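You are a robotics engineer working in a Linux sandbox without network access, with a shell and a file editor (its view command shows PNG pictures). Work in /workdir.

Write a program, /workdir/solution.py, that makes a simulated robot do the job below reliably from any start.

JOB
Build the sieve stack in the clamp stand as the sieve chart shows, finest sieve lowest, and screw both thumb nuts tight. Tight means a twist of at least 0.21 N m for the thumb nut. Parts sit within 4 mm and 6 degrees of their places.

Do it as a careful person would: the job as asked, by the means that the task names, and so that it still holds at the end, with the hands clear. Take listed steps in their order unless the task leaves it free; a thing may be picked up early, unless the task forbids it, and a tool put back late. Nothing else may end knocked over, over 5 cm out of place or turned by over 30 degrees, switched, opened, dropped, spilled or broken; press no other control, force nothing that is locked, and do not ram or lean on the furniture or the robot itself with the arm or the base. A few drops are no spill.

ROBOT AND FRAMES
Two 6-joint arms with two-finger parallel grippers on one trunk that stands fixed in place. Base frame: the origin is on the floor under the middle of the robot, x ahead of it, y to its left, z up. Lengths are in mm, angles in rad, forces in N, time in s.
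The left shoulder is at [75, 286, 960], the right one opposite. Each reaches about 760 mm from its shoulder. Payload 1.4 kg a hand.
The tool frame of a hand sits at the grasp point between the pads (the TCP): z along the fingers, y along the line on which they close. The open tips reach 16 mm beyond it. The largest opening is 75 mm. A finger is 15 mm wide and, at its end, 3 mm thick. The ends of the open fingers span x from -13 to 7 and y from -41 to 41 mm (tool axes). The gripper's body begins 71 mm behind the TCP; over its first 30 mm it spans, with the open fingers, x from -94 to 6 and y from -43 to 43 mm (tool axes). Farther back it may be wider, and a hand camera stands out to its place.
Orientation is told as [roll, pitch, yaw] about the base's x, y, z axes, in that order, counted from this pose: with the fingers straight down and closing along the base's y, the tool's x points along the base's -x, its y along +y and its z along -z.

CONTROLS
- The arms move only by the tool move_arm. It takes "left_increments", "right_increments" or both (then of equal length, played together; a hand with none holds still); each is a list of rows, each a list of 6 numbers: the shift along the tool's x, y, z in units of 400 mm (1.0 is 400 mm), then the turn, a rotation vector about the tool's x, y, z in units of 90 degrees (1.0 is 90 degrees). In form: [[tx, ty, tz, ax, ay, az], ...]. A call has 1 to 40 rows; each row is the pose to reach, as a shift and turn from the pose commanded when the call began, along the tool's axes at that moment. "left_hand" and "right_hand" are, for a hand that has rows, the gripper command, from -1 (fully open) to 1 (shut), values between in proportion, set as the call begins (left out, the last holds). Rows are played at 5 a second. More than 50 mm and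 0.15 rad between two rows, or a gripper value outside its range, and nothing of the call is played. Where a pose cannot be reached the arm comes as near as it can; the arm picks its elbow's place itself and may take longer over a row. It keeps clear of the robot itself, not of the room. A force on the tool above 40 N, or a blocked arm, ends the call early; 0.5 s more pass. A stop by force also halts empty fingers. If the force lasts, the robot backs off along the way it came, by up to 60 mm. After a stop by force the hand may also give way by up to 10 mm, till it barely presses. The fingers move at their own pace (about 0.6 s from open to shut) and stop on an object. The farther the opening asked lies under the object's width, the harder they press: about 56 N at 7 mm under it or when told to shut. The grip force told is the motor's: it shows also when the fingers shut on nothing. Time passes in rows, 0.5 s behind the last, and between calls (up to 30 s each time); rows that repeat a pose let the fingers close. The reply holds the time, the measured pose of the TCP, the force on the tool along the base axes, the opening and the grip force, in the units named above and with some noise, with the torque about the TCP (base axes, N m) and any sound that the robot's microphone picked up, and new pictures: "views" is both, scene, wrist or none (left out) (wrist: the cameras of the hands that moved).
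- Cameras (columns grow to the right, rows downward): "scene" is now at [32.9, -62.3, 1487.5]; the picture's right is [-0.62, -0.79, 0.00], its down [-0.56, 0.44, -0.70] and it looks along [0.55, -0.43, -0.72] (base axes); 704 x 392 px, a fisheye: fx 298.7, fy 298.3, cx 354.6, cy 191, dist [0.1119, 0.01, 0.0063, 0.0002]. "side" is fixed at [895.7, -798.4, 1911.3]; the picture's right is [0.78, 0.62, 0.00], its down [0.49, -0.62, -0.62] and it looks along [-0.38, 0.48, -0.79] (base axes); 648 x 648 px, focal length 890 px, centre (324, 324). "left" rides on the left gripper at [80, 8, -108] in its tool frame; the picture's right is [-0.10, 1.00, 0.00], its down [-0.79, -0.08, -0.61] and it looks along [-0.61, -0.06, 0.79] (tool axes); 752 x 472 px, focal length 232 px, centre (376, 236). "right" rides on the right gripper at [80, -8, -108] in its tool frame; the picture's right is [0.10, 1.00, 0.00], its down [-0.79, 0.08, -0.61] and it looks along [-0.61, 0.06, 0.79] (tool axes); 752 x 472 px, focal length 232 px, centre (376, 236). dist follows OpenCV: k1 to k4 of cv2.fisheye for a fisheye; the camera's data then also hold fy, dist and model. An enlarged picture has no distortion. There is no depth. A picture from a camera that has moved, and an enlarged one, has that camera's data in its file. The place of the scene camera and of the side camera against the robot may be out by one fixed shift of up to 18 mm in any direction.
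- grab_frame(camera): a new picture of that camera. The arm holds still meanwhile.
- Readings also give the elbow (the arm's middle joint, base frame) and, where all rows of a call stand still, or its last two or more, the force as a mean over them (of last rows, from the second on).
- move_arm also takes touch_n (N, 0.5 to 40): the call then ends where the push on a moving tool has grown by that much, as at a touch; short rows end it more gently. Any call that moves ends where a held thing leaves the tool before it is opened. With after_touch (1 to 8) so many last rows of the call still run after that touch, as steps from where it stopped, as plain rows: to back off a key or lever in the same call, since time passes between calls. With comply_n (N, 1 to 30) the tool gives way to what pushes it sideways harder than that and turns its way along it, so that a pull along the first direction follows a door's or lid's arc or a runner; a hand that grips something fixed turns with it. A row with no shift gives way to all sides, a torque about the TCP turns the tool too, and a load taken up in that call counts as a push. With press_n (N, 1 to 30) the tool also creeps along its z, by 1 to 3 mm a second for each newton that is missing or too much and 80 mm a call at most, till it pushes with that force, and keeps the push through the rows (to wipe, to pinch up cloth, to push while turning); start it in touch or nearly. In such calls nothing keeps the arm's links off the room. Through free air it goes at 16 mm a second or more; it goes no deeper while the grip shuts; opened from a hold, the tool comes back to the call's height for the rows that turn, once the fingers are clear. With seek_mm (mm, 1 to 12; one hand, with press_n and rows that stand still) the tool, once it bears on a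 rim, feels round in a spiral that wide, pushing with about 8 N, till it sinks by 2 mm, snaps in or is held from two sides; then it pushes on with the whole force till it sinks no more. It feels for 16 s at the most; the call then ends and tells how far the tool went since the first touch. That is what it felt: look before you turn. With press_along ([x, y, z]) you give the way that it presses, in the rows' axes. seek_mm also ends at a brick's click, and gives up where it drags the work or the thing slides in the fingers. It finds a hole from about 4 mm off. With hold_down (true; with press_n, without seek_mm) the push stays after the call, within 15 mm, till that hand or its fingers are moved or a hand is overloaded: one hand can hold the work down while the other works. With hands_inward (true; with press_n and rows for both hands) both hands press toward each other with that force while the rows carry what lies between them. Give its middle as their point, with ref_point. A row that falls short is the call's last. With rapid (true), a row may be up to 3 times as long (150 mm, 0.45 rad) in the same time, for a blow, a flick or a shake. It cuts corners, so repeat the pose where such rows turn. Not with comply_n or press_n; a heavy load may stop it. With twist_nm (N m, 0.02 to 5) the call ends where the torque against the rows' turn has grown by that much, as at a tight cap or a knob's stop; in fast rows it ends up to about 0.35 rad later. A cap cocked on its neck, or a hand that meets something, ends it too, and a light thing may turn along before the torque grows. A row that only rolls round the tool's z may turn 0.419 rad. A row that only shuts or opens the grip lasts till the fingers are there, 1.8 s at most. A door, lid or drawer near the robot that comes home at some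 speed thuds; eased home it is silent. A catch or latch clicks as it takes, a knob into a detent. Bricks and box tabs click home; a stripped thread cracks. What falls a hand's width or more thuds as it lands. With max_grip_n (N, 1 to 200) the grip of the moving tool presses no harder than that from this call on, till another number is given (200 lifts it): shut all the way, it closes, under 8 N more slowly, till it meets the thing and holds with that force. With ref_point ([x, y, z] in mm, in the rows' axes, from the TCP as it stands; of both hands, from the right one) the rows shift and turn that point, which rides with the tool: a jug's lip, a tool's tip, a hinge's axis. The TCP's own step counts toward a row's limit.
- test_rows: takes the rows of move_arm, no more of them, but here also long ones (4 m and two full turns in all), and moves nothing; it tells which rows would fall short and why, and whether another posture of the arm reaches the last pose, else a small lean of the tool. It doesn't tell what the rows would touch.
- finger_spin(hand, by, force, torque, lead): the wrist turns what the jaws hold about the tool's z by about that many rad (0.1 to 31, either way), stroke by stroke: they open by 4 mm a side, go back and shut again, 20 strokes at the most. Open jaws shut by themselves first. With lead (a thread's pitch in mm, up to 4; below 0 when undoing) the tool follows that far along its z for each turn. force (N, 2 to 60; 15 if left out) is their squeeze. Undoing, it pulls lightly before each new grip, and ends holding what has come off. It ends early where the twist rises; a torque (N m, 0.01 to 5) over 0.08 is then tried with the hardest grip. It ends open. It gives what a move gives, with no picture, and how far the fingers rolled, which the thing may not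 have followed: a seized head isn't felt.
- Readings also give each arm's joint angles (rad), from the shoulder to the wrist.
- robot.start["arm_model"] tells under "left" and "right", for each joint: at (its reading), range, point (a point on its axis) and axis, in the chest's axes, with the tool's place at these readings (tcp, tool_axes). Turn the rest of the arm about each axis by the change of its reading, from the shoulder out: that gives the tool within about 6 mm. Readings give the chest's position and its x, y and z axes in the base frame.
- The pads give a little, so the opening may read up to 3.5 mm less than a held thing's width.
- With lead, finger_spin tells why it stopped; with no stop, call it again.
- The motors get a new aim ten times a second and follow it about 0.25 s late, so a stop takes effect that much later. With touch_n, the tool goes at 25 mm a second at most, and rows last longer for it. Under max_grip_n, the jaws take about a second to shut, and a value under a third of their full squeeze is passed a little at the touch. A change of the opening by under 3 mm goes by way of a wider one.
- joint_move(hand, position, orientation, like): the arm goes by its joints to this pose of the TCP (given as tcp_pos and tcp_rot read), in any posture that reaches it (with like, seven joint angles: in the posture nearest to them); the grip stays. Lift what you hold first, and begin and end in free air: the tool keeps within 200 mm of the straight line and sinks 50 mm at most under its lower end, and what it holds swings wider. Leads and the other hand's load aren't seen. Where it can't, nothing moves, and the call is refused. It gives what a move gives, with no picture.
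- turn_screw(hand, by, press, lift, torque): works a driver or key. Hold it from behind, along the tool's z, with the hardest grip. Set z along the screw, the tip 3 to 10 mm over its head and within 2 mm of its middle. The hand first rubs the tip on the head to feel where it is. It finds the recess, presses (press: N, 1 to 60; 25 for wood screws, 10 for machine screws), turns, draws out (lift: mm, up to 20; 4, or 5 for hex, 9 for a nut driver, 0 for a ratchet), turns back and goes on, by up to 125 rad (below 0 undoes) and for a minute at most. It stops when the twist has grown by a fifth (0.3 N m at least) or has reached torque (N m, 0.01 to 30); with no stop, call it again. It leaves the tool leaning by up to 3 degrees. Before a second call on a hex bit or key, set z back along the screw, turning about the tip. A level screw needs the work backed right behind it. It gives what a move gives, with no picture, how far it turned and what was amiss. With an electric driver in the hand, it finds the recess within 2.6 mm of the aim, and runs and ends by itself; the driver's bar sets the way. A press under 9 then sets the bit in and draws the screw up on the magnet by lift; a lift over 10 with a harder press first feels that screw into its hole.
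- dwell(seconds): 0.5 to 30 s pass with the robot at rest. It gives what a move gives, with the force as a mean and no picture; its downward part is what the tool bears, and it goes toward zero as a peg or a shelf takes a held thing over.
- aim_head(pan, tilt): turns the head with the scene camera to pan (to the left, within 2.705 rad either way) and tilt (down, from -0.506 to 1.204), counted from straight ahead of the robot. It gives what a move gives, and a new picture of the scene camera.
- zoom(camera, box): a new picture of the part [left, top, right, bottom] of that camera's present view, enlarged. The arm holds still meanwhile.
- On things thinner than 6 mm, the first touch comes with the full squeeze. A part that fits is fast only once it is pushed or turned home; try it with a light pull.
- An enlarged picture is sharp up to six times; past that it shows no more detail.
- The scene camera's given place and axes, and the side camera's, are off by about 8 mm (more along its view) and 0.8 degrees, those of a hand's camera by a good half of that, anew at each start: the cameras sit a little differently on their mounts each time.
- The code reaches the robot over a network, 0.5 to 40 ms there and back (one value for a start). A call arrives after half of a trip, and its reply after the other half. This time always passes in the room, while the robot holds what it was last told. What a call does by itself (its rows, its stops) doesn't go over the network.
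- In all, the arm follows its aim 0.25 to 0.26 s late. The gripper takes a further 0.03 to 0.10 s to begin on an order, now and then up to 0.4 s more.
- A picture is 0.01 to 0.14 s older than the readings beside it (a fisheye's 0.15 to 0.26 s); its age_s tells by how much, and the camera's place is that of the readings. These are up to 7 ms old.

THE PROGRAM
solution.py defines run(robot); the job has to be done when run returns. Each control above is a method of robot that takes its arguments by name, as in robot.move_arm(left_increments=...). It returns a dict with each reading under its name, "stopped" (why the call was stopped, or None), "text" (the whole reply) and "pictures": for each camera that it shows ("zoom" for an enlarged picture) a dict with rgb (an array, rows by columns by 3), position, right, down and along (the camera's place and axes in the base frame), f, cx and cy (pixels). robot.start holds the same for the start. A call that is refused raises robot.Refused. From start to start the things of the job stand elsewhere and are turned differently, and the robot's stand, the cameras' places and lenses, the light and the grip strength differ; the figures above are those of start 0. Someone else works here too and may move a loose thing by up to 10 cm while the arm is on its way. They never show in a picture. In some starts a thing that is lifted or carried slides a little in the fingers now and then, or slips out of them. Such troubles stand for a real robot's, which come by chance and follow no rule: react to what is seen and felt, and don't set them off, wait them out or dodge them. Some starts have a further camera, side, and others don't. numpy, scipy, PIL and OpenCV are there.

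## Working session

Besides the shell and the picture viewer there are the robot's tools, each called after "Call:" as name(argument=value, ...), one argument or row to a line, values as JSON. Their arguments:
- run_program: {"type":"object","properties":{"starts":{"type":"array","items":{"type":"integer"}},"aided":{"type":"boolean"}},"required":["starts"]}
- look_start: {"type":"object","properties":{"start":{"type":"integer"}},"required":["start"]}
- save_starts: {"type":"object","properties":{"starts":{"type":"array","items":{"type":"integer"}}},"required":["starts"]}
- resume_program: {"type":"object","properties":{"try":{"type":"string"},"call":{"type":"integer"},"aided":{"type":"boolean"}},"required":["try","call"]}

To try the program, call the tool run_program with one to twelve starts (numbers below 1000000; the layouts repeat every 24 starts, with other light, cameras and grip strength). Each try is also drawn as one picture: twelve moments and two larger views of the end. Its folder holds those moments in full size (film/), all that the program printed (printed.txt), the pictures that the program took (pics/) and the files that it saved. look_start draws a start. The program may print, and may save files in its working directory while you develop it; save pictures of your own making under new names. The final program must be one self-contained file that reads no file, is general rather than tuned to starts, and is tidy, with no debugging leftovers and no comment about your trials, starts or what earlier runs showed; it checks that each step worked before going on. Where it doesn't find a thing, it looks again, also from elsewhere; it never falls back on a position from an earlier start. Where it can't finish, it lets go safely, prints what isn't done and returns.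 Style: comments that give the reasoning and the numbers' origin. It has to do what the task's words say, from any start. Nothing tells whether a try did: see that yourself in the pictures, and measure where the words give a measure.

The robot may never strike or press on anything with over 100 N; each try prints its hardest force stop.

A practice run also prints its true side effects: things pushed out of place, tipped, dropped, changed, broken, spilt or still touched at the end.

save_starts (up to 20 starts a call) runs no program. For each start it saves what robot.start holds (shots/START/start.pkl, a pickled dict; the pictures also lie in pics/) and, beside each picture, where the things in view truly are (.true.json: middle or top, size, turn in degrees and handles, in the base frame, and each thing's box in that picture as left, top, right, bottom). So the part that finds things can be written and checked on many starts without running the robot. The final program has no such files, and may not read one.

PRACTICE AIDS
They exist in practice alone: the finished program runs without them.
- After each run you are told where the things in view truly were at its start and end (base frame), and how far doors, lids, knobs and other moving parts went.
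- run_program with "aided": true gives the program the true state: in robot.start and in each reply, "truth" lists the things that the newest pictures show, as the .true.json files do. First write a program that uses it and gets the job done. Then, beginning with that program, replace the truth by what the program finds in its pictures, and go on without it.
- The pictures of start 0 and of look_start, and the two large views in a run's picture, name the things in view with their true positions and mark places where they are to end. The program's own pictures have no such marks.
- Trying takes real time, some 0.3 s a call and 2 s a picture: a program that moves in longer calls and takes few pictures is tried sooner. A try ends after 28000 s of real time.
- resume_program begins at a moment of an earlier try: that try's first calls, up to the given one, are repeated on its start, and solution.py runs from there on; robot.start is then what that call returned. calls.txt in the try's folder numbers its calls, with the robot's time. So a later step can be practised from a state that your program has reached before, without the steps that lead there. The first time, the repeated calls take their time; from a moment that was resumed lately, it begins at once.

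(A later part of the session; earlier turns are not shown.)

```bash
cd /workdir && wc -l src/*.py && ls
```

```text
   92 src/a_base.py
  196 src/b_shapes.py
  203 src/c_vision.py
  160 src/d_survey.py
  330 src/e_arm.py
   84 src/f_plan.py
  451 src/g_job.py
  185 src/h_nuts.py
   52 src/i_run.py
 1753 total
__pycache__
data
dev
mont.py
pics
runs
shots
solution.py
src
src_old1
src_old2
src_old3
src_old4
src_old5
src_old6
src_old7
start0
```

```bash
cd /workdir && cat src/g_job.py | head -420
```

```text
# ---------------------------------------------------------------------------
# Building the stack.
# ---------------------------------------------------------------------------

# Each part's seat in the stand's frame, in the chart's order.
SEATS = ([(name, (PLATE_TOP + level * PITCH) * Z) for level, name in enumerate(BANDS)]
         + [("lid", LID_SEAT * Z), ("bar", BAR_SEAT * Z)]
         + [(name, x * X + z * Z) for name, z in (("sleeve", SLEEVE_SEAT), ("nut", THREAD_START))
            for x in (-ROD_X, ROD_X)])

# How far over its seat a part is still engaged with what is under it.
ENGAGED = {SIEVE: SPIGOT, LID: SPIGOT, BAR: ROD_TOP - BAR_SEAT, SLEEVE: ROD_TOP - SLEEVE_SEAT,
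           NUT: ROD_TOP - THREAD_START}
PLAY = 0.8  # about this far a fitted part can slide on the one under it


class Job:
    """What is known of the bench, and the steps that fit the parts."""

    def __init__(self, robot):
        self.robot = robot
        self.arms = [Arm(robot, "left"), Arm(robot, "right")]
        self.working = None  # the arm that is not parked
        self.bench = None
        self.stand = None  # its shape grows with each part that is fitted
        self.at_stand = {}  # each arm's offset and skew when it last saw the stand
        self.to_fit = list(SEATS)
        self.fitted = []  # the parts on their seats, with poses in the stand's frame
        self.riders = []  # those of them that count to the stand's shape
        self.loose = []
        self.last_left = None  # a part where it was last brought, in the stand's frame
        self.empty = []  # a place where a hand has just looked for a part in vain
        self.spots = []  # where sieves have stood: places that surely are bench

    # -- getting about --

    def posts(self, without=None):
        return posts_of([p for p in [self.stand, *self.loose] if p and p is not without])

    def facing(self):
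        """The heading that goes in between the rods."""
        return wrap(bearing(self.stand.pose[1][:, 1]), np.pi)

    def travel(self, arm, goal):
        if self.working not in (None, arm):
            self.park(self.working)
        self.working, arm.free_height = arm, 0
        arm.move(*arm.route(goal, self.posts(), self.bench or 0), step=25)

    def park(self, arm):
        """Beside the shoulder, out of the head camera's view and of the other arm's way."""
        pose = np.array([170, 450 * arm.side, 1000]) - arm.offset, hand_axes(54 * DEG * arm.side, 0)
        self.travel(arm, pose)
        self.working = None

    def park_all(self):
        for arm in self.arms:
            self.park(arm)

    def back_out(self):
        """After a step has failed: lift the hand free, and put its load back where it was taken."""
        arm = self.working
        if arm:
            arm.rise()
            if arm.holding():
                pose, arm.offset, arm.skew = arm.taken_at
                self.set_down(arm, pose)

    # -- looking --

    def head_tiles(self, pan):
        """Enlarged pictures of the bench; 130 px of the fisheye are about 350 mm there."""
        picture = self.robot.aim_head(pan=pan, tilt=0.95)["pictures"]["scene"]
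        tiles = []
        for x, y in itertools.product((380, 600), (300, 40, -220, -480)):
            middle = np.clip(fisheye_pixel(picture, np.array([x, y, BENCH_HEIGHTS.mean()])), 66,
                             np.array(picture["rgb"].shape[1::-1]) - 66)
            box = np.r_[middle - 65, middle + 65].astype(int).tolist()
            tiles.append(View.of(self.robot.zoom(camera="scene", box=box)["pictures"]["zoom"]))
        return tiles

    def survey(self):
        """Find the stand and all parts that are not yet fitted, and let each hand find the stand."""
        self.park_all()
        for pan in (-0.12, 0.15, -0.4):
            tiles = self.head_tiles(pan)
            self.bench = self.bench if self.stand else bench_height(tiles)
            for seen in find_parts(tiles, self.bench, ["stand"], []):
                # With its x always to the left, each seat stays the same from look to look.
                self.stand = Part("stand", STAND, standing(seen.pose[0], bearing(seen.pose[1][:, 0]) % np.pi))
            if self.stand:
                break
        else:
            raise Trouble("the stand is not to be seen")
        self.assemble()
        empty, self.empty = self.empty, []
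        self.loose = find_parts(tiles, self.bench, [name for name, _ in self.to_fit], [self.stand, *empty])
        self.spots = self.spots or [p.pose[0] for p in self.loose if p.shape is SIEVE]
        for arm in self.arms:
            if not arm.calibrated:
                arm.calibrate_camera()
            self.meet_stand(arm)
            if self.last_left and not any(map(self.on_stand, self.loose)):
                self.look_where_left(arm)
            if self.missing():
                self.look_from_hand(arm)

    def missing(self):
        return list((Counter(name for name, _ in self.to_fit) - Counter(p.name for p in self.loose)).elements())

    def assemble(self, without=None):
        self.riders = [part for part in self.fitted if part is not without]
        self.stand.shape = STAND
        for part in self.riders:
            self.stand.shape = self.stand.shape.joined(part.shape, part.pose[0], PLAY)

    def meet_stand(self, arm):
        """A look at the whole stand, from so far that no error of the arm matters."""
        arm.offset, arm.skew = np.zeros(3), LEVEL
        poses = [(self.stand.pose[0] - 150 * ahead(yaw) + 150 * Z, hand_axes(yaw, 50 * DEG))
                 for yaw in self.facing() - arm.side * np.array([0, 20, 40]) * DEG]
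        self.travel(arm, max(poses, key=lambda pose: min(arm.reach([pose]), 15)))
        self.sight_stand(arm, 45, angle=9 * DEG)
        self.sight_stand(arm, 10, angle=3 * DEG)

    def look_where_left(self, arm):
        """The part that was brought last may be on the stand. If there
        then is one too many of its kind, the least clear one was a mistake."""
        part = Part(self.last_left.name, self.last_left.shape, compose(self.stand.pose, self.last_left.pose))
        if self.sight_on_stand(arm, part):
            surplus = part.name not in self.missing()
            self.loose.append(part)
            if surplus:
                self.loose.remove(min((p for p in self.loose if p.name == part.name), key=lambda p: p.support))

    def look_from_hand(self, arm):
        """Look for the missing parts from beside the stand, past what may hide them from the head."""
        beside = self.stand.pose[0] + 150 * arm.side * Y
        self.travel(arm, (beside - 130 * X + 160 * Z, hand_axes(0, 10 * DEG)))
        self.sight_stand(arm, 30)
        tiles = [arm.view(beside + [(x, y, 0)], 90) for x, y in itertools.product((-100, 80), (-110, 110))]
        self.loose += find_parts(tiles, self.bench, self.missing(), [self.stand, *self.loose])

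    def hiding(self, arm, part):
        """What may hide a part from the hand's camera."""
        return arm.in_the_way() + [(p.shape, p.pose) for p in [self.stand, *self.loose]
                                   if p is not part and norm(flat(p.pose[0] - part.pose[0])) < 150]

    def sight_part(self, arm, part, reach):
        """Look at a loose part and bring the hand's pose and the part's into agreement. On the bench it
        stands level, so any lean is the hand's; on the stand it may sit cocked by up to 7 degrees."""
        view = arm.view(arm.outline(part.shape, part.pose), reach + 3)
        cocked = self.on_stand(part) and part.shape is not BAR
        fit = locate(view, part.shape, part.pose, reach, (7 if cocked else 2.5) * DEG,
                     (1 + reach / 8) * DEG * (part.shape is BAR), self.hiding(arm, part))
        if fit.support < chance_support(part.shape):
            self.empty = [Part("nothing", Shape([], 1.0), part.pose)] if reach > 12 else []
            raise Trouble(f"the {part.name} is not where it was seen before")
        # The height and up to 12 mm sideways are the arm's error; more means that the part lies elsewhere.
        shift = flat(fit.pose[0] - part.pose[0])
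        part.pose = standing(part.pose[0] + shift - at_most(shift, 12), bearing(fit.pose[1][:, 0]))
        arm.correct((fit.pose[0], part.pose[1]) if self.on_stand(part) else fit.pose, part.pose)

    def sight_stand(self, arm, reach, seat=None, angle=1.5 * DEG):
        """Look at the stand, all of it or the level of one seat. Corrects the hand's
        pose by the stand, notes where its parts have slid to, and returns the picture."""
        stand = self.stand
        points = arm.outline(stand.shape, stand.pose)
        if seat:
            points = points[np.abs(points[:, 2] - seat[0][2] + 10) < 55]
        if arm.held:
            points = np.r_[points, arm.outline(arm.held.shape, compose(arm.pose, arm.hold))]
        others, bands = self.hiding(arm, stand), [part.name for part in self.riders if part.shape is SIEVE]
        for _ in range(2):  # in the first picture the hand may still have been swinging
            view = arm.view(points, reach)
            fit = locate_widening(view, stand.shape, stand.pose, reach, angle, angle, others)
            if levels := levels_off(view, fit.pose, bands):
                fit = locate(view, stand.shape, compose(fit.pose, (levels * PITCH * Z, LEVEL)), 6, angle, angle, others)
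            # A stack's lettering and many rims lend chance some more support.
            if fit.support > chance_support(STAND) + 0.04 * len(bands[:3]):
                break
        else:
            raise Trouble(f"the {arm.name} hand's camera does not find the stand")
        arm.correct(fit.pose, stand.pose)
        view.eye, view.axes = arm.camera_pose()
        self.at_stand[arm] = arm.offset, arm.skew
        if fit.support > SURE:
            for number, part in enumerate(self.riders, len(STAND.bodies)):
                stand.shape.places[number] += fit.slides[number]
                part.pose = moved(part.pose, fit.slides[number])
        return view

    def sight_load(self, arm, reach, view=None):
        """See how the part lies in the fingers; it may have slid since the last look."""
        part, guess = arm.held, compose(arm.pose, arm.hold)
        if not arm.holding():
            raise Trouble(f"the {part.name} is not in the fingers, which read {arm.gap:.0f} mm")
        # Size tells distance, and only a close-up gives the size of a small part well enough.
        if not view or part.shape in (SLEEVE, NUT):
            view = arm.view(arm.outline(part.shape, guess), reach + 6)
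        fit = locate_widening(view, part.shape, guess, reach, reach * DEG, reach / 3 * DEG * (part.shape is BAR),
                              [(gripper(arm.gap), arm.pose), (self.stand.shape, self.stand.pose)])
        if fit.support < chance_support(part.shape):
            raise Trouble(f"the {part.name} does not lie in the fingers as it was taken")
        if part.shape is SLEEVE:
            # Black between black fingers, it hardly shows its size. Its middle keeps the distance that it had.
            seen, known = (pose[0] + 8 * pose[1][:, 2] - view.eye for pose in (fit.pose, guess))
            fit.pose = moved(fit.pose, norm(known) * unit(seen) - seen)
        arm.hold = compose(inverse(arm.pose), fit.pose)

    def sight_fit(self, arm, seat):
        """How far the held part is from its seat: the bar at its worse hole, all else at its axis."""
        holes = np.outer((-ROD_X, ROD_X) if arm.held.shape is BAR else 0, X)
        self.sight_load(arm, 3, self.sight_stand(arm, 7, seat))
        position, axes = compose(arm.pose, arm.hold)
        return max(position - seat[0] + holes @ (axes - seat[1]).T, key=lambda miss: norm(miss[:2]))

    def sight_on_stand(self, arm, part):
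        """Whether a part that was left on the stand is there. It is given the pose in which it is seen."""
        fit = locate(self.sight_stand(arm, 12, part.pose), part.shape, part.pose, 6, 7 * DEG,
                     3 * DEG * (part.shape is BAR), self.hiding(arm, part))
        part.support = fit.support
        if fit.support > chance_support(part.shape):
            part.pose = fit.pose
        return part.pose is fit.pose

    # -- carrying --

    def pick(self, carry, part):
        arm, grip = carry.arm, GRIPS[part.shape]
        arm.tilts_tried.append(carry.tilt)
        part.pose = standing(part.pose[0], carry.pick_yaw)
        # A level hand comes in along the bar, from beyond its end, and sees it from below.
        approach = -1.8 * ahead(carry.pick_yaw) if carry.tilt in LEVEL_TILTS else Z

        def before(distance):
            return moved(compose(part.pose, grip_on(part.shape, carry.tilt)), distance * approach)

        def glance():
            # So near, the hand may hide and shade the part; the look before is then good to 2 mm.
            with contextlib.suppress(Trouble):
                self.sight_part(arm, part, 5)

        arm.set_opening(grip.free)
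        self.travel(arm, before(HOVER + 10))
        arm.free_height = before(0)[0][2] + HOVER + 10
        if self.on_stand(part):
            self.sight_stand(arm, 20)
        self.sight_part(arm, part, 8 if self.on_stand(part) else 25)
        arm.settle(before(28), 1.5, 4)
        self.sight_part(arm, part, 7)
        arm.move(before(14), before(0))
        glance()
        arm.settle(before(0), 1.2, 1.2)
        if norm(before(0)[0] - arm.pose[0]) > 5:
            raise Trouble(f"the {arm.name} hand does not get to the {part.name}")
        glance()
        self.loose.remove(part)
        arm.held, arm.hold = part, compose(inverse(arm.pose), part.pose)
        arm.taken_at = part.pose, arm.offset, arm.skew
        # A soft first touch lets the part right itself between the pads without a jolt.
        arm.set_opening(grip.holding, 10)
        arm.play([arm.aim], max_grip_n=200)
        arm.rise()
        self.sight_load(arm, 6)

    def set_down(self, arm, pose):
        """Stand the load at this pose and lift the hand clear of it. That goes
        by feel, except for the bar on the lid's knob, where it must balance."""
        goal = arm.carrying(pose)
        self.travel(arm, moved(goal, HOVER * Z))
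        arm.free_height = goal[0][2] + HOVER + 10
        if arm.held.shape is BAR and self.on_stand(arm.held):
            self.lower_onto(arm, pose, 0)
        else:
            arm.lower(moved(goal, -20 * Z))
        self.release(arm, pose)
        arm.rise()

    def release(self, arm, pose):
        part, arm.held = arm.held, None
        part.pose = pose
        self.loose.append(part)
        self.note_left(part, pose)
        arm.set_opening(GRIPS[part.shape].free)

    def note_left(self, part, pose):
        at = compose(inverse(self.stand.pose), pose)
        self.last_left = Part(part.name, part.shape, at) if at[0][2] > PLATE_TOP / 2 else None

    def bring_over(self, arm, seat, engaged):
        """Hold the part level and 4 mm clear over its seat. The joints' play moves
        it by a mm or so at each step, so the demand eases from look to look."""
        self.sight_fit(arm, seat)
        for tolerance in np.linspace(0.8, 1.6, 8) * (1 if arm.held.shape is NUT else 1.4):
            arm.settle(arm.carrying(moved(seat, (engaged + 4) * Z)), 0.8, 2)
            if norm(self.sight_fit(arm, seat)[:2]) < tolerance:
                return
        raise Trouble(f"the {arm.held.name} does not come to rest over its seat")

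    def lower_onto(self, arm, seat, engaged):
        """Lower the part till it is surely guided and can drop the last bit by itself; pressed
        home it would shift the stack or rock the bar. What the camera judges least well
        is distance, so a part that catches is next tried a little nearer and farther."""
        for farther in np.array([0, -1, 1, -2]) * (1.2 if arm.held.shape is NUT else 2):
            aim = moved(seat, farther * ahead(heading(arm.pose[1])))
            self.bring_over(arm, aim, engaged)
            arm.free_height = arm.pose[0][2] + 8
            arm.lower(arm.carrying(moved(aim, engaged / 10 * Z)))
            miss = self.sight_fit(arm, seat)
            if miss[2] < max(2.5, engaged / 2) and norm(miss[:2]) < 6:
                return
            arm.rise()
        raise Trouble(f"the {arm.held.name} stops {norm(miss):.0f} mm from its seat")

    def set_on_stand(self, carry, position, engaged):
        arm, part = carry.arm, carry.arm.held
        arm.offset, arm.skew = self.at_stand[arm]
        seat, level = standing(position, carry.place_yaw), carry.tilt in LEVEL_TILTS
        if not level:
            seat = position, arm.leaning(moved(seat, (engaged + 4) * Z))

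        def over(height, back=0):
            return arm.carrying(moved(seat, height * Z - back * ahead(self.facing())))

        # A level hand's camera looks upward, and sees enough of the stand to find it
        # only from below the seat. It then keeps it in sight in short stages.
        self.travel(arm, over(-25, 80) if level else over(engaged + 22, 70))
        self.sight_load(arm, 5, self.sight_stand(arm, 20, angle=2 * DEG))
        for height, back in ((-10, 70), (engaged - 15, 60), (engaged + 8, 35)) if level else ():
            arm.settle(over(height, back), 4, 4)
            self.sight_stand(arm, 10)
        arm.settle(over(engaged + 13, 35 if level else 65), 6, 4)
        arm.move(over(engaged + 12))
        arm.free_height = over(engaged + 12)[0][2]
        self.note_left(part, seat)
        try:
            self.lower_onto(arm, seat, engaged)
            self.release(arm, seat)
        finally:
            self.withdraw(arm, part.shape, level)

    def withdraw(self, arm, shape, level):
        """Leave the stand straight backward, which is free even if the stand has been pushed.
        A level hand, which lies along the rods' line, leaves over their tips as it came."""
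        if arm.holding() or level:
            arm.rise()
        elif shape is SIEVE:
            # Tilting on by 4 degrees wins back the reach that rising costs.
            arm.settle((arm.pose[0] + LIFT_OUT * Z, arm.pose[1] @ turn(-4 * DEG * Y)), 4, 4)
        back = -RETREAT * ahead(self.facing() if level else heading(arm.pose[1]))
        arm.move(moved(arm.pose, 6 * Z), moved(arm.pose, 6 * Z + back))
        arm.free_height = 0

    # -- choosing the way --

    def fit_next(self):
        name, at = self.to_fit[0]
        position = compose(self.stand.pose, (at, LEVEL))[0]
        if SHAPES[name] in (SIEVE, LID) and self.fitted:
            # The play in the sieve below is used to bring the stack back to the stand's axis.
            aside = flat(self.stand.pose[1] @ self.fitted[-1].pose[0])
            position = position + aside - at_most(aside, PLAY)
        candidates = [p for p in self.loose if p.name == name]
        if not candidates:
            raise Trouble(f"the {name} is not to be seen")
        # One that is left on the stand must be put right before another of its kind comes.
        candidates = [p for p in candidates if self.on_stand(p)] or candidates
        part = candidates[0]
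        if not self.sits(part, position):
            carry, part = (self.carry_for_bar if name == "bar" else self.carry_for)(candidates, position)
            self.pick(carry, part)
            self.set_on_stand(carry, position, ENGAGED[part.shape])
            if not (self.sight_on_stand(carry.arm, part) and self.sits(part, position)):
                raise Trouble(f"the {name} does not sit on its seat")
        self.loose.remove(part)
        seen = compose(inverse(self.stand.pose), part.pose)[0]
        self.fitted.append(Part(name, part.shape, (at + at_most(flat(seen - at), 2.5), LEVEL)))
        self.last_left = None
        self.to_fit.pop(0)
        for arm in self.arms:
            arm.tilts_tried.clear()
        self.assemble()

    def sits(self, part, position):
        """A part that has missed its rim or rod stands at least 3 mm too high, leans
        by 6 degrees or lies over 10 mm aside; a bar may also lie across the rods' line."""
        miss = part.pose[0] - position
        across = part.shape is BAR and abs(part.pose[1][:, 0] @ self.stand.pose[1][:, 1]) > 0.1
        return abs(miss[2]) < 2.2 and norm(miss) < 7 and lean(part.pose[1]) < 5 * DEG and not across

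    def on_stand(self, part):
        return part.pose[0][2] > self.bench + PLATE_TOP / 2

    def end_at(self, part, position=None):
        """Where a part is taken, or another position for it. The hand's camera
        is not on the rods there, so they are given 8 mm more room."""
        along, posts = bearing(part.pose[1][:, 0]), self.posts(part)
        if not self.on_stand(part):
            posts[posts[:, 3] < 5, 3] += 8
        return End(part.pose[0] if position is None else position,
                   (along, along + np.pi) if part.shape is BAR else None, ((0, 0), (0, 28), (0, HOVER + 10)), posts)

    def carry_for(self, candidates, position):
        """The easiest carry to a seat, and its part. Where no arm reaches both, the
        part is first stood on a free spot from which the other arm can take it."""
        shape = candidates[0].shape
        yaws = self.facing() + np.arange(-24, 25, 4) * DEG if shape in (SIEVE, LID) else None
        posts, high = self.posts(), ENGAGED[shape] + 13
        under = (norm(posts[:, :2] - position[:2]) < posts[:, 3] + 30) & (posts[:, 3] > 5)
        seat = End(position, yaws, ((0, -2), (0, high), (RETREAT, high)), posts[~under])
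        direct, part = max(((plan_carry(self.arms, shape, self.end_at(p), seat, self.bench), p) for p in candidates),
                           key=lambda option: option[0].ease)
        relays = []
        for spot in self.spots if direct.ease < 4 else ():
            if all(norm(spot - p.pose[0]) > 80 for p in [self.stand, *self.loose]):
                stop = self.end_at(part, spot)
                legs = [plan_carry(self.arms, shape, *ends, self.bench)
                        for ends in ((self.end_at(part), stop), (stop, seat))]
                relays.append((together([leg.ease for leg in legs]), spot, legs))
```

```bash
cd /workdir && sed -n 420,460p src/g_job.py; cat src/e_arm.py
```

```text
                relays.append((together([leg.ease for leg in legs]), spot, legs))
        ease, spot, legs = max(relays, key=lambda relay: relay[0], default=(-np.inf, None, None))
        if ease < direct.ease + 2:
            return direct, part
        self.pick(legs[0], part)
        self.set_down(legs[0].arm, standing(spot, legs[0].place_yaw))
        return legs[1], part

    def carry_for_bar(self, candidates, position):
        """Only a nearly level hand can hold the bar along the rods' line over their tips, and
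        such a hand cannot reach down to the bench. So the bar is first laid on the lid's knob,
        across the rods' line. Returns the carry from there onto the rods."""
        bar, = candidates
        posts, facing = self.posts(bar), self.facing()
        stations = (0, ENGAGED[BAR] + 15), (0, 10), (RETREAT, 10)

        def onto_rods(*yaws):
            rods = End(position, (facing - 90 * DEG, facing + 90 * DEG), stations[:2], posts)
            return plan_carry(self.arms, BAR, End(position, yaws, stations, posts), rods, self.bench, LEVEL_TILTS)

        def onto_knob(yaw):
            return plan_carry(self.arms, BAR, self.end_at(bar), End(position, [yaw], stations[1:], posts), self.bench)

        if self.on_stand(bar):
            return onto_rods(*self.end_at(bar).yaws), bar
        lay, thread = max(((onto_knob(yaw), onto_rods(yaw)) for yaw in facing + np.arange(-40, 41, 10) * DEG),
                          key=lambda pair: together([carry.ease for carry in pair]))
        self.pick(lay, bar)
        self.set_on_stand(lay, position, 0)
        return thread, bar


# ---------------------------------------------------------------------------
# The arms: reach, clearance, moves and the hand's camera.
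# ---------------------------------------------------------------------------

# Link lengths from robot.start["arm_model"]: the first joint's place, then the
# offset to the shoulder, upper arm, cranked forearm, wrist, hand, and the TCP
# beside the hand's axis.
ARM_BASE = np.array([60.0, 300.0, 960.0])
SHOULDER, UPPER_ARM, FOREARM, CRANK = 20.0, 264.0, np.hypot(245, 60), np.arctan2(60, 245)
WRIST, HAND, TCP_ASIDE = 73.95, 166.4, 44.0
# The joints' ranges, less 0.03 for the lead of the commands. The
# elbow stays open enough for the wrist to pass the shoulder.
LOWEST = np.array([-2.5, -1.53, CRANK, -1.536, -1.536, -2.06])
HIGHEST = np.array([2.5, 2.06, 2.9, 1.536, 1.536, 2.06])
# Friction holds each joint this far behind its command, whichever way it goes.
STICKING = np.array([0.001, 0.0055, 0.0015, 0.013, 0.009, 0.009])
STIFFNESS = np.array([400, 400, 400, 13, 13, 8.5])  # N m a rad, from how the joints yield under a known force
WIDEST = 75.0
# Posts (x, y, top, radius) that cover the trunk's beam and the arms' feet on it.
TRUNK = np.array([(0, y, 850, 158) for y in range(-360, 361, 60)] + [(60, y, 1020, 52) for y in (-300, 300)])


def posture(base, pose):
    """The six joint angles for a pose, and how many mm more the arm could stretch.
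    Toward a pose that is too far, the arm reaches with its elbow still bent by 0.2."""
    position, axes = pose
    wrist = position - HAND * axes[:, 2] - TCP_ASIDE * axes[:, 0] - base
    out = unit(flat(wrist))
    across = np.cross(Z, out)
    link = unit(axes[:, 2] - (axes[:, 2] @ across) * across)
    x, z = (wrist - WRIST * link) @ out - SHOULDER, (wrist - WRIST * link)[2]
    bend = np.arccos(np.clip((x * x + z * z - UPPER_ARM ** 2 - FOREARM ** 2) / (2 * UPPER_ARM * FOREARM), -1, 0.98))
    lift = np.arctan2(x, z) - np.arctan2(FOREARM * np.sin(bend), UPPER_ARM + FOREARM * np.cos(bend))
    unrolled = np.cross(across, link)
    joints = [bearing(out), lift, bend + CRANK, wrap(np.arctan2(link @ out, link[2]) - lift - bend - CRANK),
              np.arcsin(np.clip(axes[:, 2] @ across, -1, 1)),
              np.arctan2(np.cross(unrolled, axes[:, 0]) @ axes[:, 2], unrolled @ axes[:, 0])]
    return np.array(joints), UPPER_ARM + FOREARM - np.hypot(x, z)


def links(base, joints):
    """For six joint angles: the places of the elbow and of both wrist joints, and the hand's pose."""
    swing, lift, elbow, pitch, sideways, roll = joints
    out, across = ahead(swing), ahead(swing + 90 * DEG)
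    ways = np.array([np.sin(a) * out + np.cos(a) * Z for a in (lift, lift + elbow - CRANK, lift + elbow + pitch)])
    places = base + SHOULDER * out + np.cumsum(ways * [[UPPER_ARM], [FOREARM], [WRIST]], 0)
    unrolled, along = np.cross(across, ways[2]), np.cos(sideways) * ways[2] + np.sin(sideways) * across
    axes = turn(along * roll) @ np.c_[unrolled, np.cross(along, unrolled), along]
    return places, (places[2] + axes @ (TCP_ASIDE, 0, HAND), axes)


def reach_margin(base, pose):
    """How far a pose lies inside the arm's range, in 0.01 rad. A nearly stretched arm
    is unsteady, so a mm of stretch counts for less, and a folded elbow for more."""
    joints, stretch = posture(base, pose)
    return min(0.7 * stretch, *100 * np.delete(joints - LOWEST, 2), *(100, 100, 250, 100, 100, 100) * (HIGHEST - joints))


@functools.cache
def hand_balls(side, gap):
    """Balls (x, y, z, radius) in the tool frame that cover the hand; the camera comes first."""
    balls = [(92, 9 * side, -122, 15)] + [(x, side * x / 10, -126, 8) for x in range(0, 80, 12)]
    balls += [(x, y, -86, 15) for x in (-79, -55, -33, -9) for y in (-28, 0, 28)]
    balls += [(-TCP_ASIDE, 0, -130, 42)]
    backs, depths, thicknesses = np.array(FINGER[4:0:-1]).T
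    for z in range(-65, 17, 9):
        back, thick = np.interp(z, depths, backs), np.interp(z, depths, thicknesses)
        balls += [(x, s * (gap / 2 + y), z, 0.5) for x in np.linspace(back, 7, int(2.7 - back / 10))
                  for y in (0, thick) for s in (-1, 1)]
    return np.array(balls)


def motor_balls(joints):
    """Balls in the tool frame that cover the motor on the back of
    the wrist, which is 56 mm square and ends 100 mm from its axis."""
    centres = np.array(list(itertools.product((-45, -65, -85), (-14, 14), (-14, 14))))
    centres = centres @ turn(-X * joints[4]) @ turn(Z * joints[5]) - (TCP_ASIDE, 0, HAND)
    return np.c_[centres, np.full(len(centres), 18)]


def posts_of(parts):
    """Upright cylinders (x, y, top, radius) that cover these parts."""
    return np.array([(*(p.pose[0] + p.pose[1] @ (x, y, top)), radius)
                     for p in parts for x, y, radius, top in p.shape.posts]).reshape(-1, 4)


def between(a, b, step=20.0, angle=0.1):
    """Evenly spaced poses after a, up to b."""
    rotation = turn_vector(b[1] @ a[1].T)
    n = int(max(norm(b[0] - a[0]) / step, norm(rotation) / angle)) + 1
    return [(a[0] + (b[0] - a[0]) * k / n, turn(rotation * k / n) @ a[1]) for k in range(1, n + 1)]


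def moved(pose, shift):
    return pose[0] + shift, pose[1]


def heading(axes):
    """The yaw of a hand."""
    return bearing(np.cross(axes[:, 1], Z))


class Arm:
    """One arm with its hand and camera. Poses are in the frame in which the parts were
    found; the readings differ from it by offset and skew, which the camera keeps up to date."""

    def __init__(self, robot, name):
        self.robot, self.name = robot, name
        self.side = 1 if name == "left" else -1
        self.base = ARM_BASE * (1, self.side, 1)
        self.offset, self.skew = np.zeros(3), LEVEL
        self.sag = np.zeros(6)  # how far weight holds each joint off its command
        self.mount, self.calibrated = (np.zeros(3), LEVEL), False
        self.held = self.hold = None  # the part in the hand, and its pose in the tool frame
        self.taken_at = None  # where that part stood, and the offset and skew there
        self.tilts_tried = []  # on the part that is to be fitted next
        self.free_height = 0.0  # the hand must rise to this before it may go anywhere else
        self.read(robot.start)
        self.aim = self.reading
        self.camera = View.of(robot.start["pictures"][name], inverse(self.reading))

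    def read(self, reply):
        self.reading = (np.array(reply[self.name + "_tcp_pos"], float),
                        Rotation.from_euler("xyz", reply[self.name + "_tcp_rot"]).as_matrix() @ FINGERS_DOWN)
        self.gap = reply[self.name + "_finger_gap"]
        self.torque = reply[self.name + "_wrist_torque"][2]

    @property
    def pose(self):
        return self.reading[0] - self.offset, self.skew @ self.reading[1]

    def as_read(self, pose):
        return pose[0] + self.offset, self.skew.T @ pose[1]

    def joints(self, pose):
        return np.clip(posture(self.base, self.as_read(pose))[0], LOWEST, HIGHEST)

    def reach(self, poses):
        return min(reach_margin(self.base, self.as_read(pose)) for pose in poses)

    def carrying(self, pose):
        """The hand's pose that holds the load at this one."""
        return compose(pose, inverse(self.hold))

    def leaning(self, pose):
        """The axes with which the load can be held at this pose. The arm is unsteady in the last 18 mm of
        its stretch, so there the load leans back by up to 4 degrees, which each rim and rod still takes."""
        for angle in np.arange(5) * DEG:
            axes = pose[1] @ turn(-angle * Y)
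            if posture(self.base, self.as_read(self.carrying((pose[0], axes))))[1] > 18:
                break
        return axes

    def clearances(self, poses, gap, posts, bench, load=None):
        """For each pose, how far the arm and its load (shape, hold) stay from the posts
        and the trunk, and the camera, which hangs under a tilted hand, from the bench."""
        posts = np.r_[posts, TRUNK - (*self.offset, 0)]
        balls = hand_balls(self.side, round(gap))
        if load:
            rim = [(*compose(load[1], (x * X + y * Y + radius * ahead(a), LEVEL))[0], 2)
                   for x, y, radius, _ in load[0].posts for a in np.arange(0, 2 * np.pi, 8 / radius)]
            balls = np.r_[balls, rim]
        found = []
        for pose in poses:
            joints = self.joints(pose)
            hand = np.r_[balls, motor_balls(joints)]
            elbow, *wrist = links(self.base - self.offset, joints)[0]
            at = np.r_[pose[0] + hand[:, :3] @ pose[1].T, wrist, np.linspace(wrist[0], elbow, 5)[1:3]]
            radii = np.r_[hand[:, 3], [52] * 4]  # wrist and forearm are up to 90 mm thick
            aside = norm(at[:, None, :2] - posts[:, :2]) - posts[:, 3]
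            over = at[:, None, 2] - posts[:, 2]
            apart = np.where((aside > 0) & (over > 0), np.hypot(aside, over), np.maximum(aside, over))
            found.append((apart - radii[:, None]).min(initial=at[0, 2] - radii[0] - bench))
        return np.array(found)

    def play(self, aims, opening=None, **options):
        """Command these poses, one a row."""
        if opening is not None:
            options[self.name + "_hand"] = 1 - 2 * opening / WIDEST
        aims = [aim for a, b in itertools.pairwise([self.aim, *aims]) for aim in between(a, b, 48, 0.145)]
        for first in range(0, len(aims), 40):
            steps = [compose(inverse(self.aim), aim) for aim in aims[first:first + 40]]
            options[self.name + "_increments"] = [np.r_[shift / 400, turn_vector(axes) / (90 * DEG)].tolist()
                                                  for shift, axes in steps]
            reply = self.robot.move_arm(**options)
            # After a stop the robot takes the pose that it got to as its command, and swings back to it.
            cut_short = reply["stopped"] or any("out of reach" in key for key in reply)
            self.read(self.robot.dwell(seconds=1) if cut_short else reply)
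            self.aim = self.reading if cut_short else aims[first + len(steps) - 1]
            if "left the tool" in (reply["stopped"] or ""):
                self.held = None
                raise Slipped(f"the {self.name} hand has lost its hold")
            if reply["stopped"]:
                raise Trouble(f"the {self.name} arm was stopped ({reply['stopped']})")

    def move(self, *poses, step=12.0):
        """Go through these poses in straight lines, step mm a row. Left alone, friction and weight would
        put the hand up to 10 mm off, so each joint's command leads by what they take from it."""
        path = [self.pose]
        for pose in poses:
            path += between(path[-1], pose, step)
        joints = np.array([self.joints(pose) for pose in path])
        commands = joints[1:] + self.sag + STICKING * np.tanh(np.diff(joints, axis=0) / 0.0015)
        aims = [links(self.base, command)[1] for command in commands]
        self.play(aims + aims[-1:])
        # The sag is learnt in small steps, so that a hand that meets something does not come to press on it.
        behind = np.clip(joints[-1] - self.joints(self.pose), -0.006, 0.006)
        self.sag = np.clip(self.sag + 0.4 * behind, -0.025, 0.025)
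        if norm(self.pose[0] - poses[-1][0]) > 25:
            raise Trouble(f"the {self.name} arm falls short")

    def pressing(self, aim, force):
        """The command that makes a hand which is held at aim press straight down with this force."""
        joints = posture(self.base, aim)[0]
        levers = np.array([(links(self.base, joints + 1e-3 * one)[1][0] - aim[0])[2] for one in np.eye(6)])
        return links(self.base, np.clip(joints - force * levers / STIFFNESS, LOWEST, HIGHEST))[1]

    def set_opening(self, opening, force=200):
        self.play([self.aim], opening, max_grip_n=force)

    def holding(self):
        """Whether something still keeps the fingers from the opening that they were told."""
        if self.held and abs(self.gap - GRIPS[self.held.shape].holding) < 2.5:
            self.held = None
        return self.held is not None

    def settle(self, goal, aside=1.0, up=2.0, tries=4):
        """Bring the hand within these distances of goal; each move scatters by about 0.6 mm."""
        for _ in range(tries):
            lack = goal[0] - self.pose[0]
            if norm(lack[:2]) < aside and abs(lack[2]) < up and norm(turn_vector(goal[1] @ self.pose[1].T)) < 1.2 * DEG:
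                break
            self.move(goal)

    def rise(self):
        self.settle(moved(self.pose, max(0, self.free_height - self.pose[0][2]) * Z), 5, 6, 2)

    def lower(self, goal):
        """Sink to goal in steps of 6 mm. Where the hand stays 6 mm
        behind, it presses with about 4 N; it then eases off and stops."""
        for pose in between(moved(goal, (self.pose[0] - goal[0]) * Z), goal, 6):
            self.move(pose)
            if (self.pose[0] - pose[0])[2] > 6:
                return self.move(self.pose)

    def route(self, goal, posts, bench):
        """Poses that lead to goal: straight if that is free, else drawn back or lifted on the way."""
        start = self.pose
        load = self.held and (self.held.shape, self.hold)

        high = max(start[0][2], goal[0][2])
        middle = between(start, goal, norm(goal[0] - start[0]) * 0.6 + 1e-6, 9)[0]
        routes = [[goal], [moved(start, (high - start[0][2]) * Z), moved(goal, (high - goal[0][2]) * Z), goal]]
        for back, up, home in itertools.product((0, 50, 100, 150, 200, -50), (0, 40, 80), (self.base, -1e4 * X)):
            a, b, c = (moved(pose, up * Z + back * unit(flat(home - pose[0]))) for pose in (start, middle, goal))
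            routes += [[b, goal], [a, goal], [c, goal], [a, c, goal]]
        # 25 mm of room are wanted, less only near an end that has less itself.
        at_ends = self.clearances([start, goal], self.gap, posts, bench, load)
        best, most = None, -np.inf
        for route in routes:
            poses = [p for a, b in itertools.pairwise([start, *route]) for p in between(a, b, 15)]
            if self.reach(poses) > min(3, self.reach([start, goal]) - 1):
                room = self.clearances(poses, self.gap, posts, bench, load)
                distances = norm(np.array([[position - start[0], position - goal[0]] for position, _ in poses]))
                spare = (room - (at_ends - 3 + 0.15 * distances).min(1, initial=25)).min()
                if spare > most and room.min() > min(6, at_ends.min() - 4):
                    best, most = route, spare
                if most > 0:
                    break
        if best is None or self.reach([goal]) < 0:
            raise Trouble(f"the {self.name} arm has no free way")
        return best

    def outline(self, shape, pose):
        """Points on the edges that a shape would show to the camera."""
        return pose[0] + shape.edges(pose, self.camera_pose()[0])[0] @ pose[1].T

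    def view(self, points, margin):
        """An enlarged picture that shows these points, as far as the camera can, with margin mm around them."""
        to_camera = compose(self.mount, inverse(self.pose))
        points = to_camera[0] + points @ to_camera[1].T
        points = points[self.camera.shows(self.camera.pixels(points))]
        if not len(points):
            raise Trouble(f"the {self.name} hand's camera looks past its work")
        pixels = self.camera.pixels(points)
        size = np.array(self.camera.rgb.shape[1::-1])
        border = margin * self.camera.f / ((points - self.camera.eye) @ self.camera.axes[:, 2:])
        low, high = np.maximum((pixels - border).min(0), 0), np.minimum((pixels + border).max(0), size)
        half = size / 2 * np.clip(((high - low) / size).max(), 1 / 6, 0.98)
        middle = np.clip((low + high) / 2, half + 1, size - half - 1)
        box = np.r_[middle - half, middle + half].round().astype(int).tolist()
        picture = self.robot.zoom(camera=self.name, box=box)["pictures"]["zoom"]
        view = View.of(picture)
        # The picture's own camera pose is the freshest reading of the arm.
        self.reading = compose((view.eye, view.axes), inverse((self.camera.eye, self.camera.axes)))
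        view.eye, view.axes = self.camera_pose()
        return view

    def camera_pose(self):
        return compose(compose(self.pose, inverse(self.mount)), (self.camera.eye, self.camera.axes))

    def calibrate_camera(self):
        """The camera sits up to 15 mm from where it is told; the open fingertips show where.
        Where they do not stand out, the hand is turned to put something else behind them."""
        self.set_opening(WIDEST)
        best = 0.6
        for yaw in (0, -30, 60, -90):
            if yaw:
                self.move((self.pose[0], turn(Z * yaw * DEG * self.side) @ self.pose[1]))
            tips = self.pose[0] + np.array([(7, 45, 16), (-18, -45, -12)]) @ self.pose[1].T
            fit = locate(self.view(tips, 20), FINGERTIPS, self.pose, 20, 0.5 * DEG, 0.5 * DEG)
            if fit.support > best:
                self.mount = compose(self.mount, compose(inverse(self.pose), fit.pose))
                best, self.calibrated = fit.support, True
            if best > 0.75:
                break
        if not self.calibrated:
            raise Trouble(f"the {self.name} hand's camera does not make out its fingertips")

    def in_the_way(self):
        """What rides with the hand and hides things from its camera."""
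        load = [(self.held.shape, compose(self.pose, self.hold))] if self.held else []
        return [(gripper(self.gap), self.pose)] + load

    def correct(self, seen, true):
        """Take it that a thing seen at one pose truly has the other: the hand is off by as much."""
        position, axes = compose(compose(true, inverse(seen)), self.pose)
        self.offset, self.skew = self.reading[0] - position, axes @ self.reading[1].T
```

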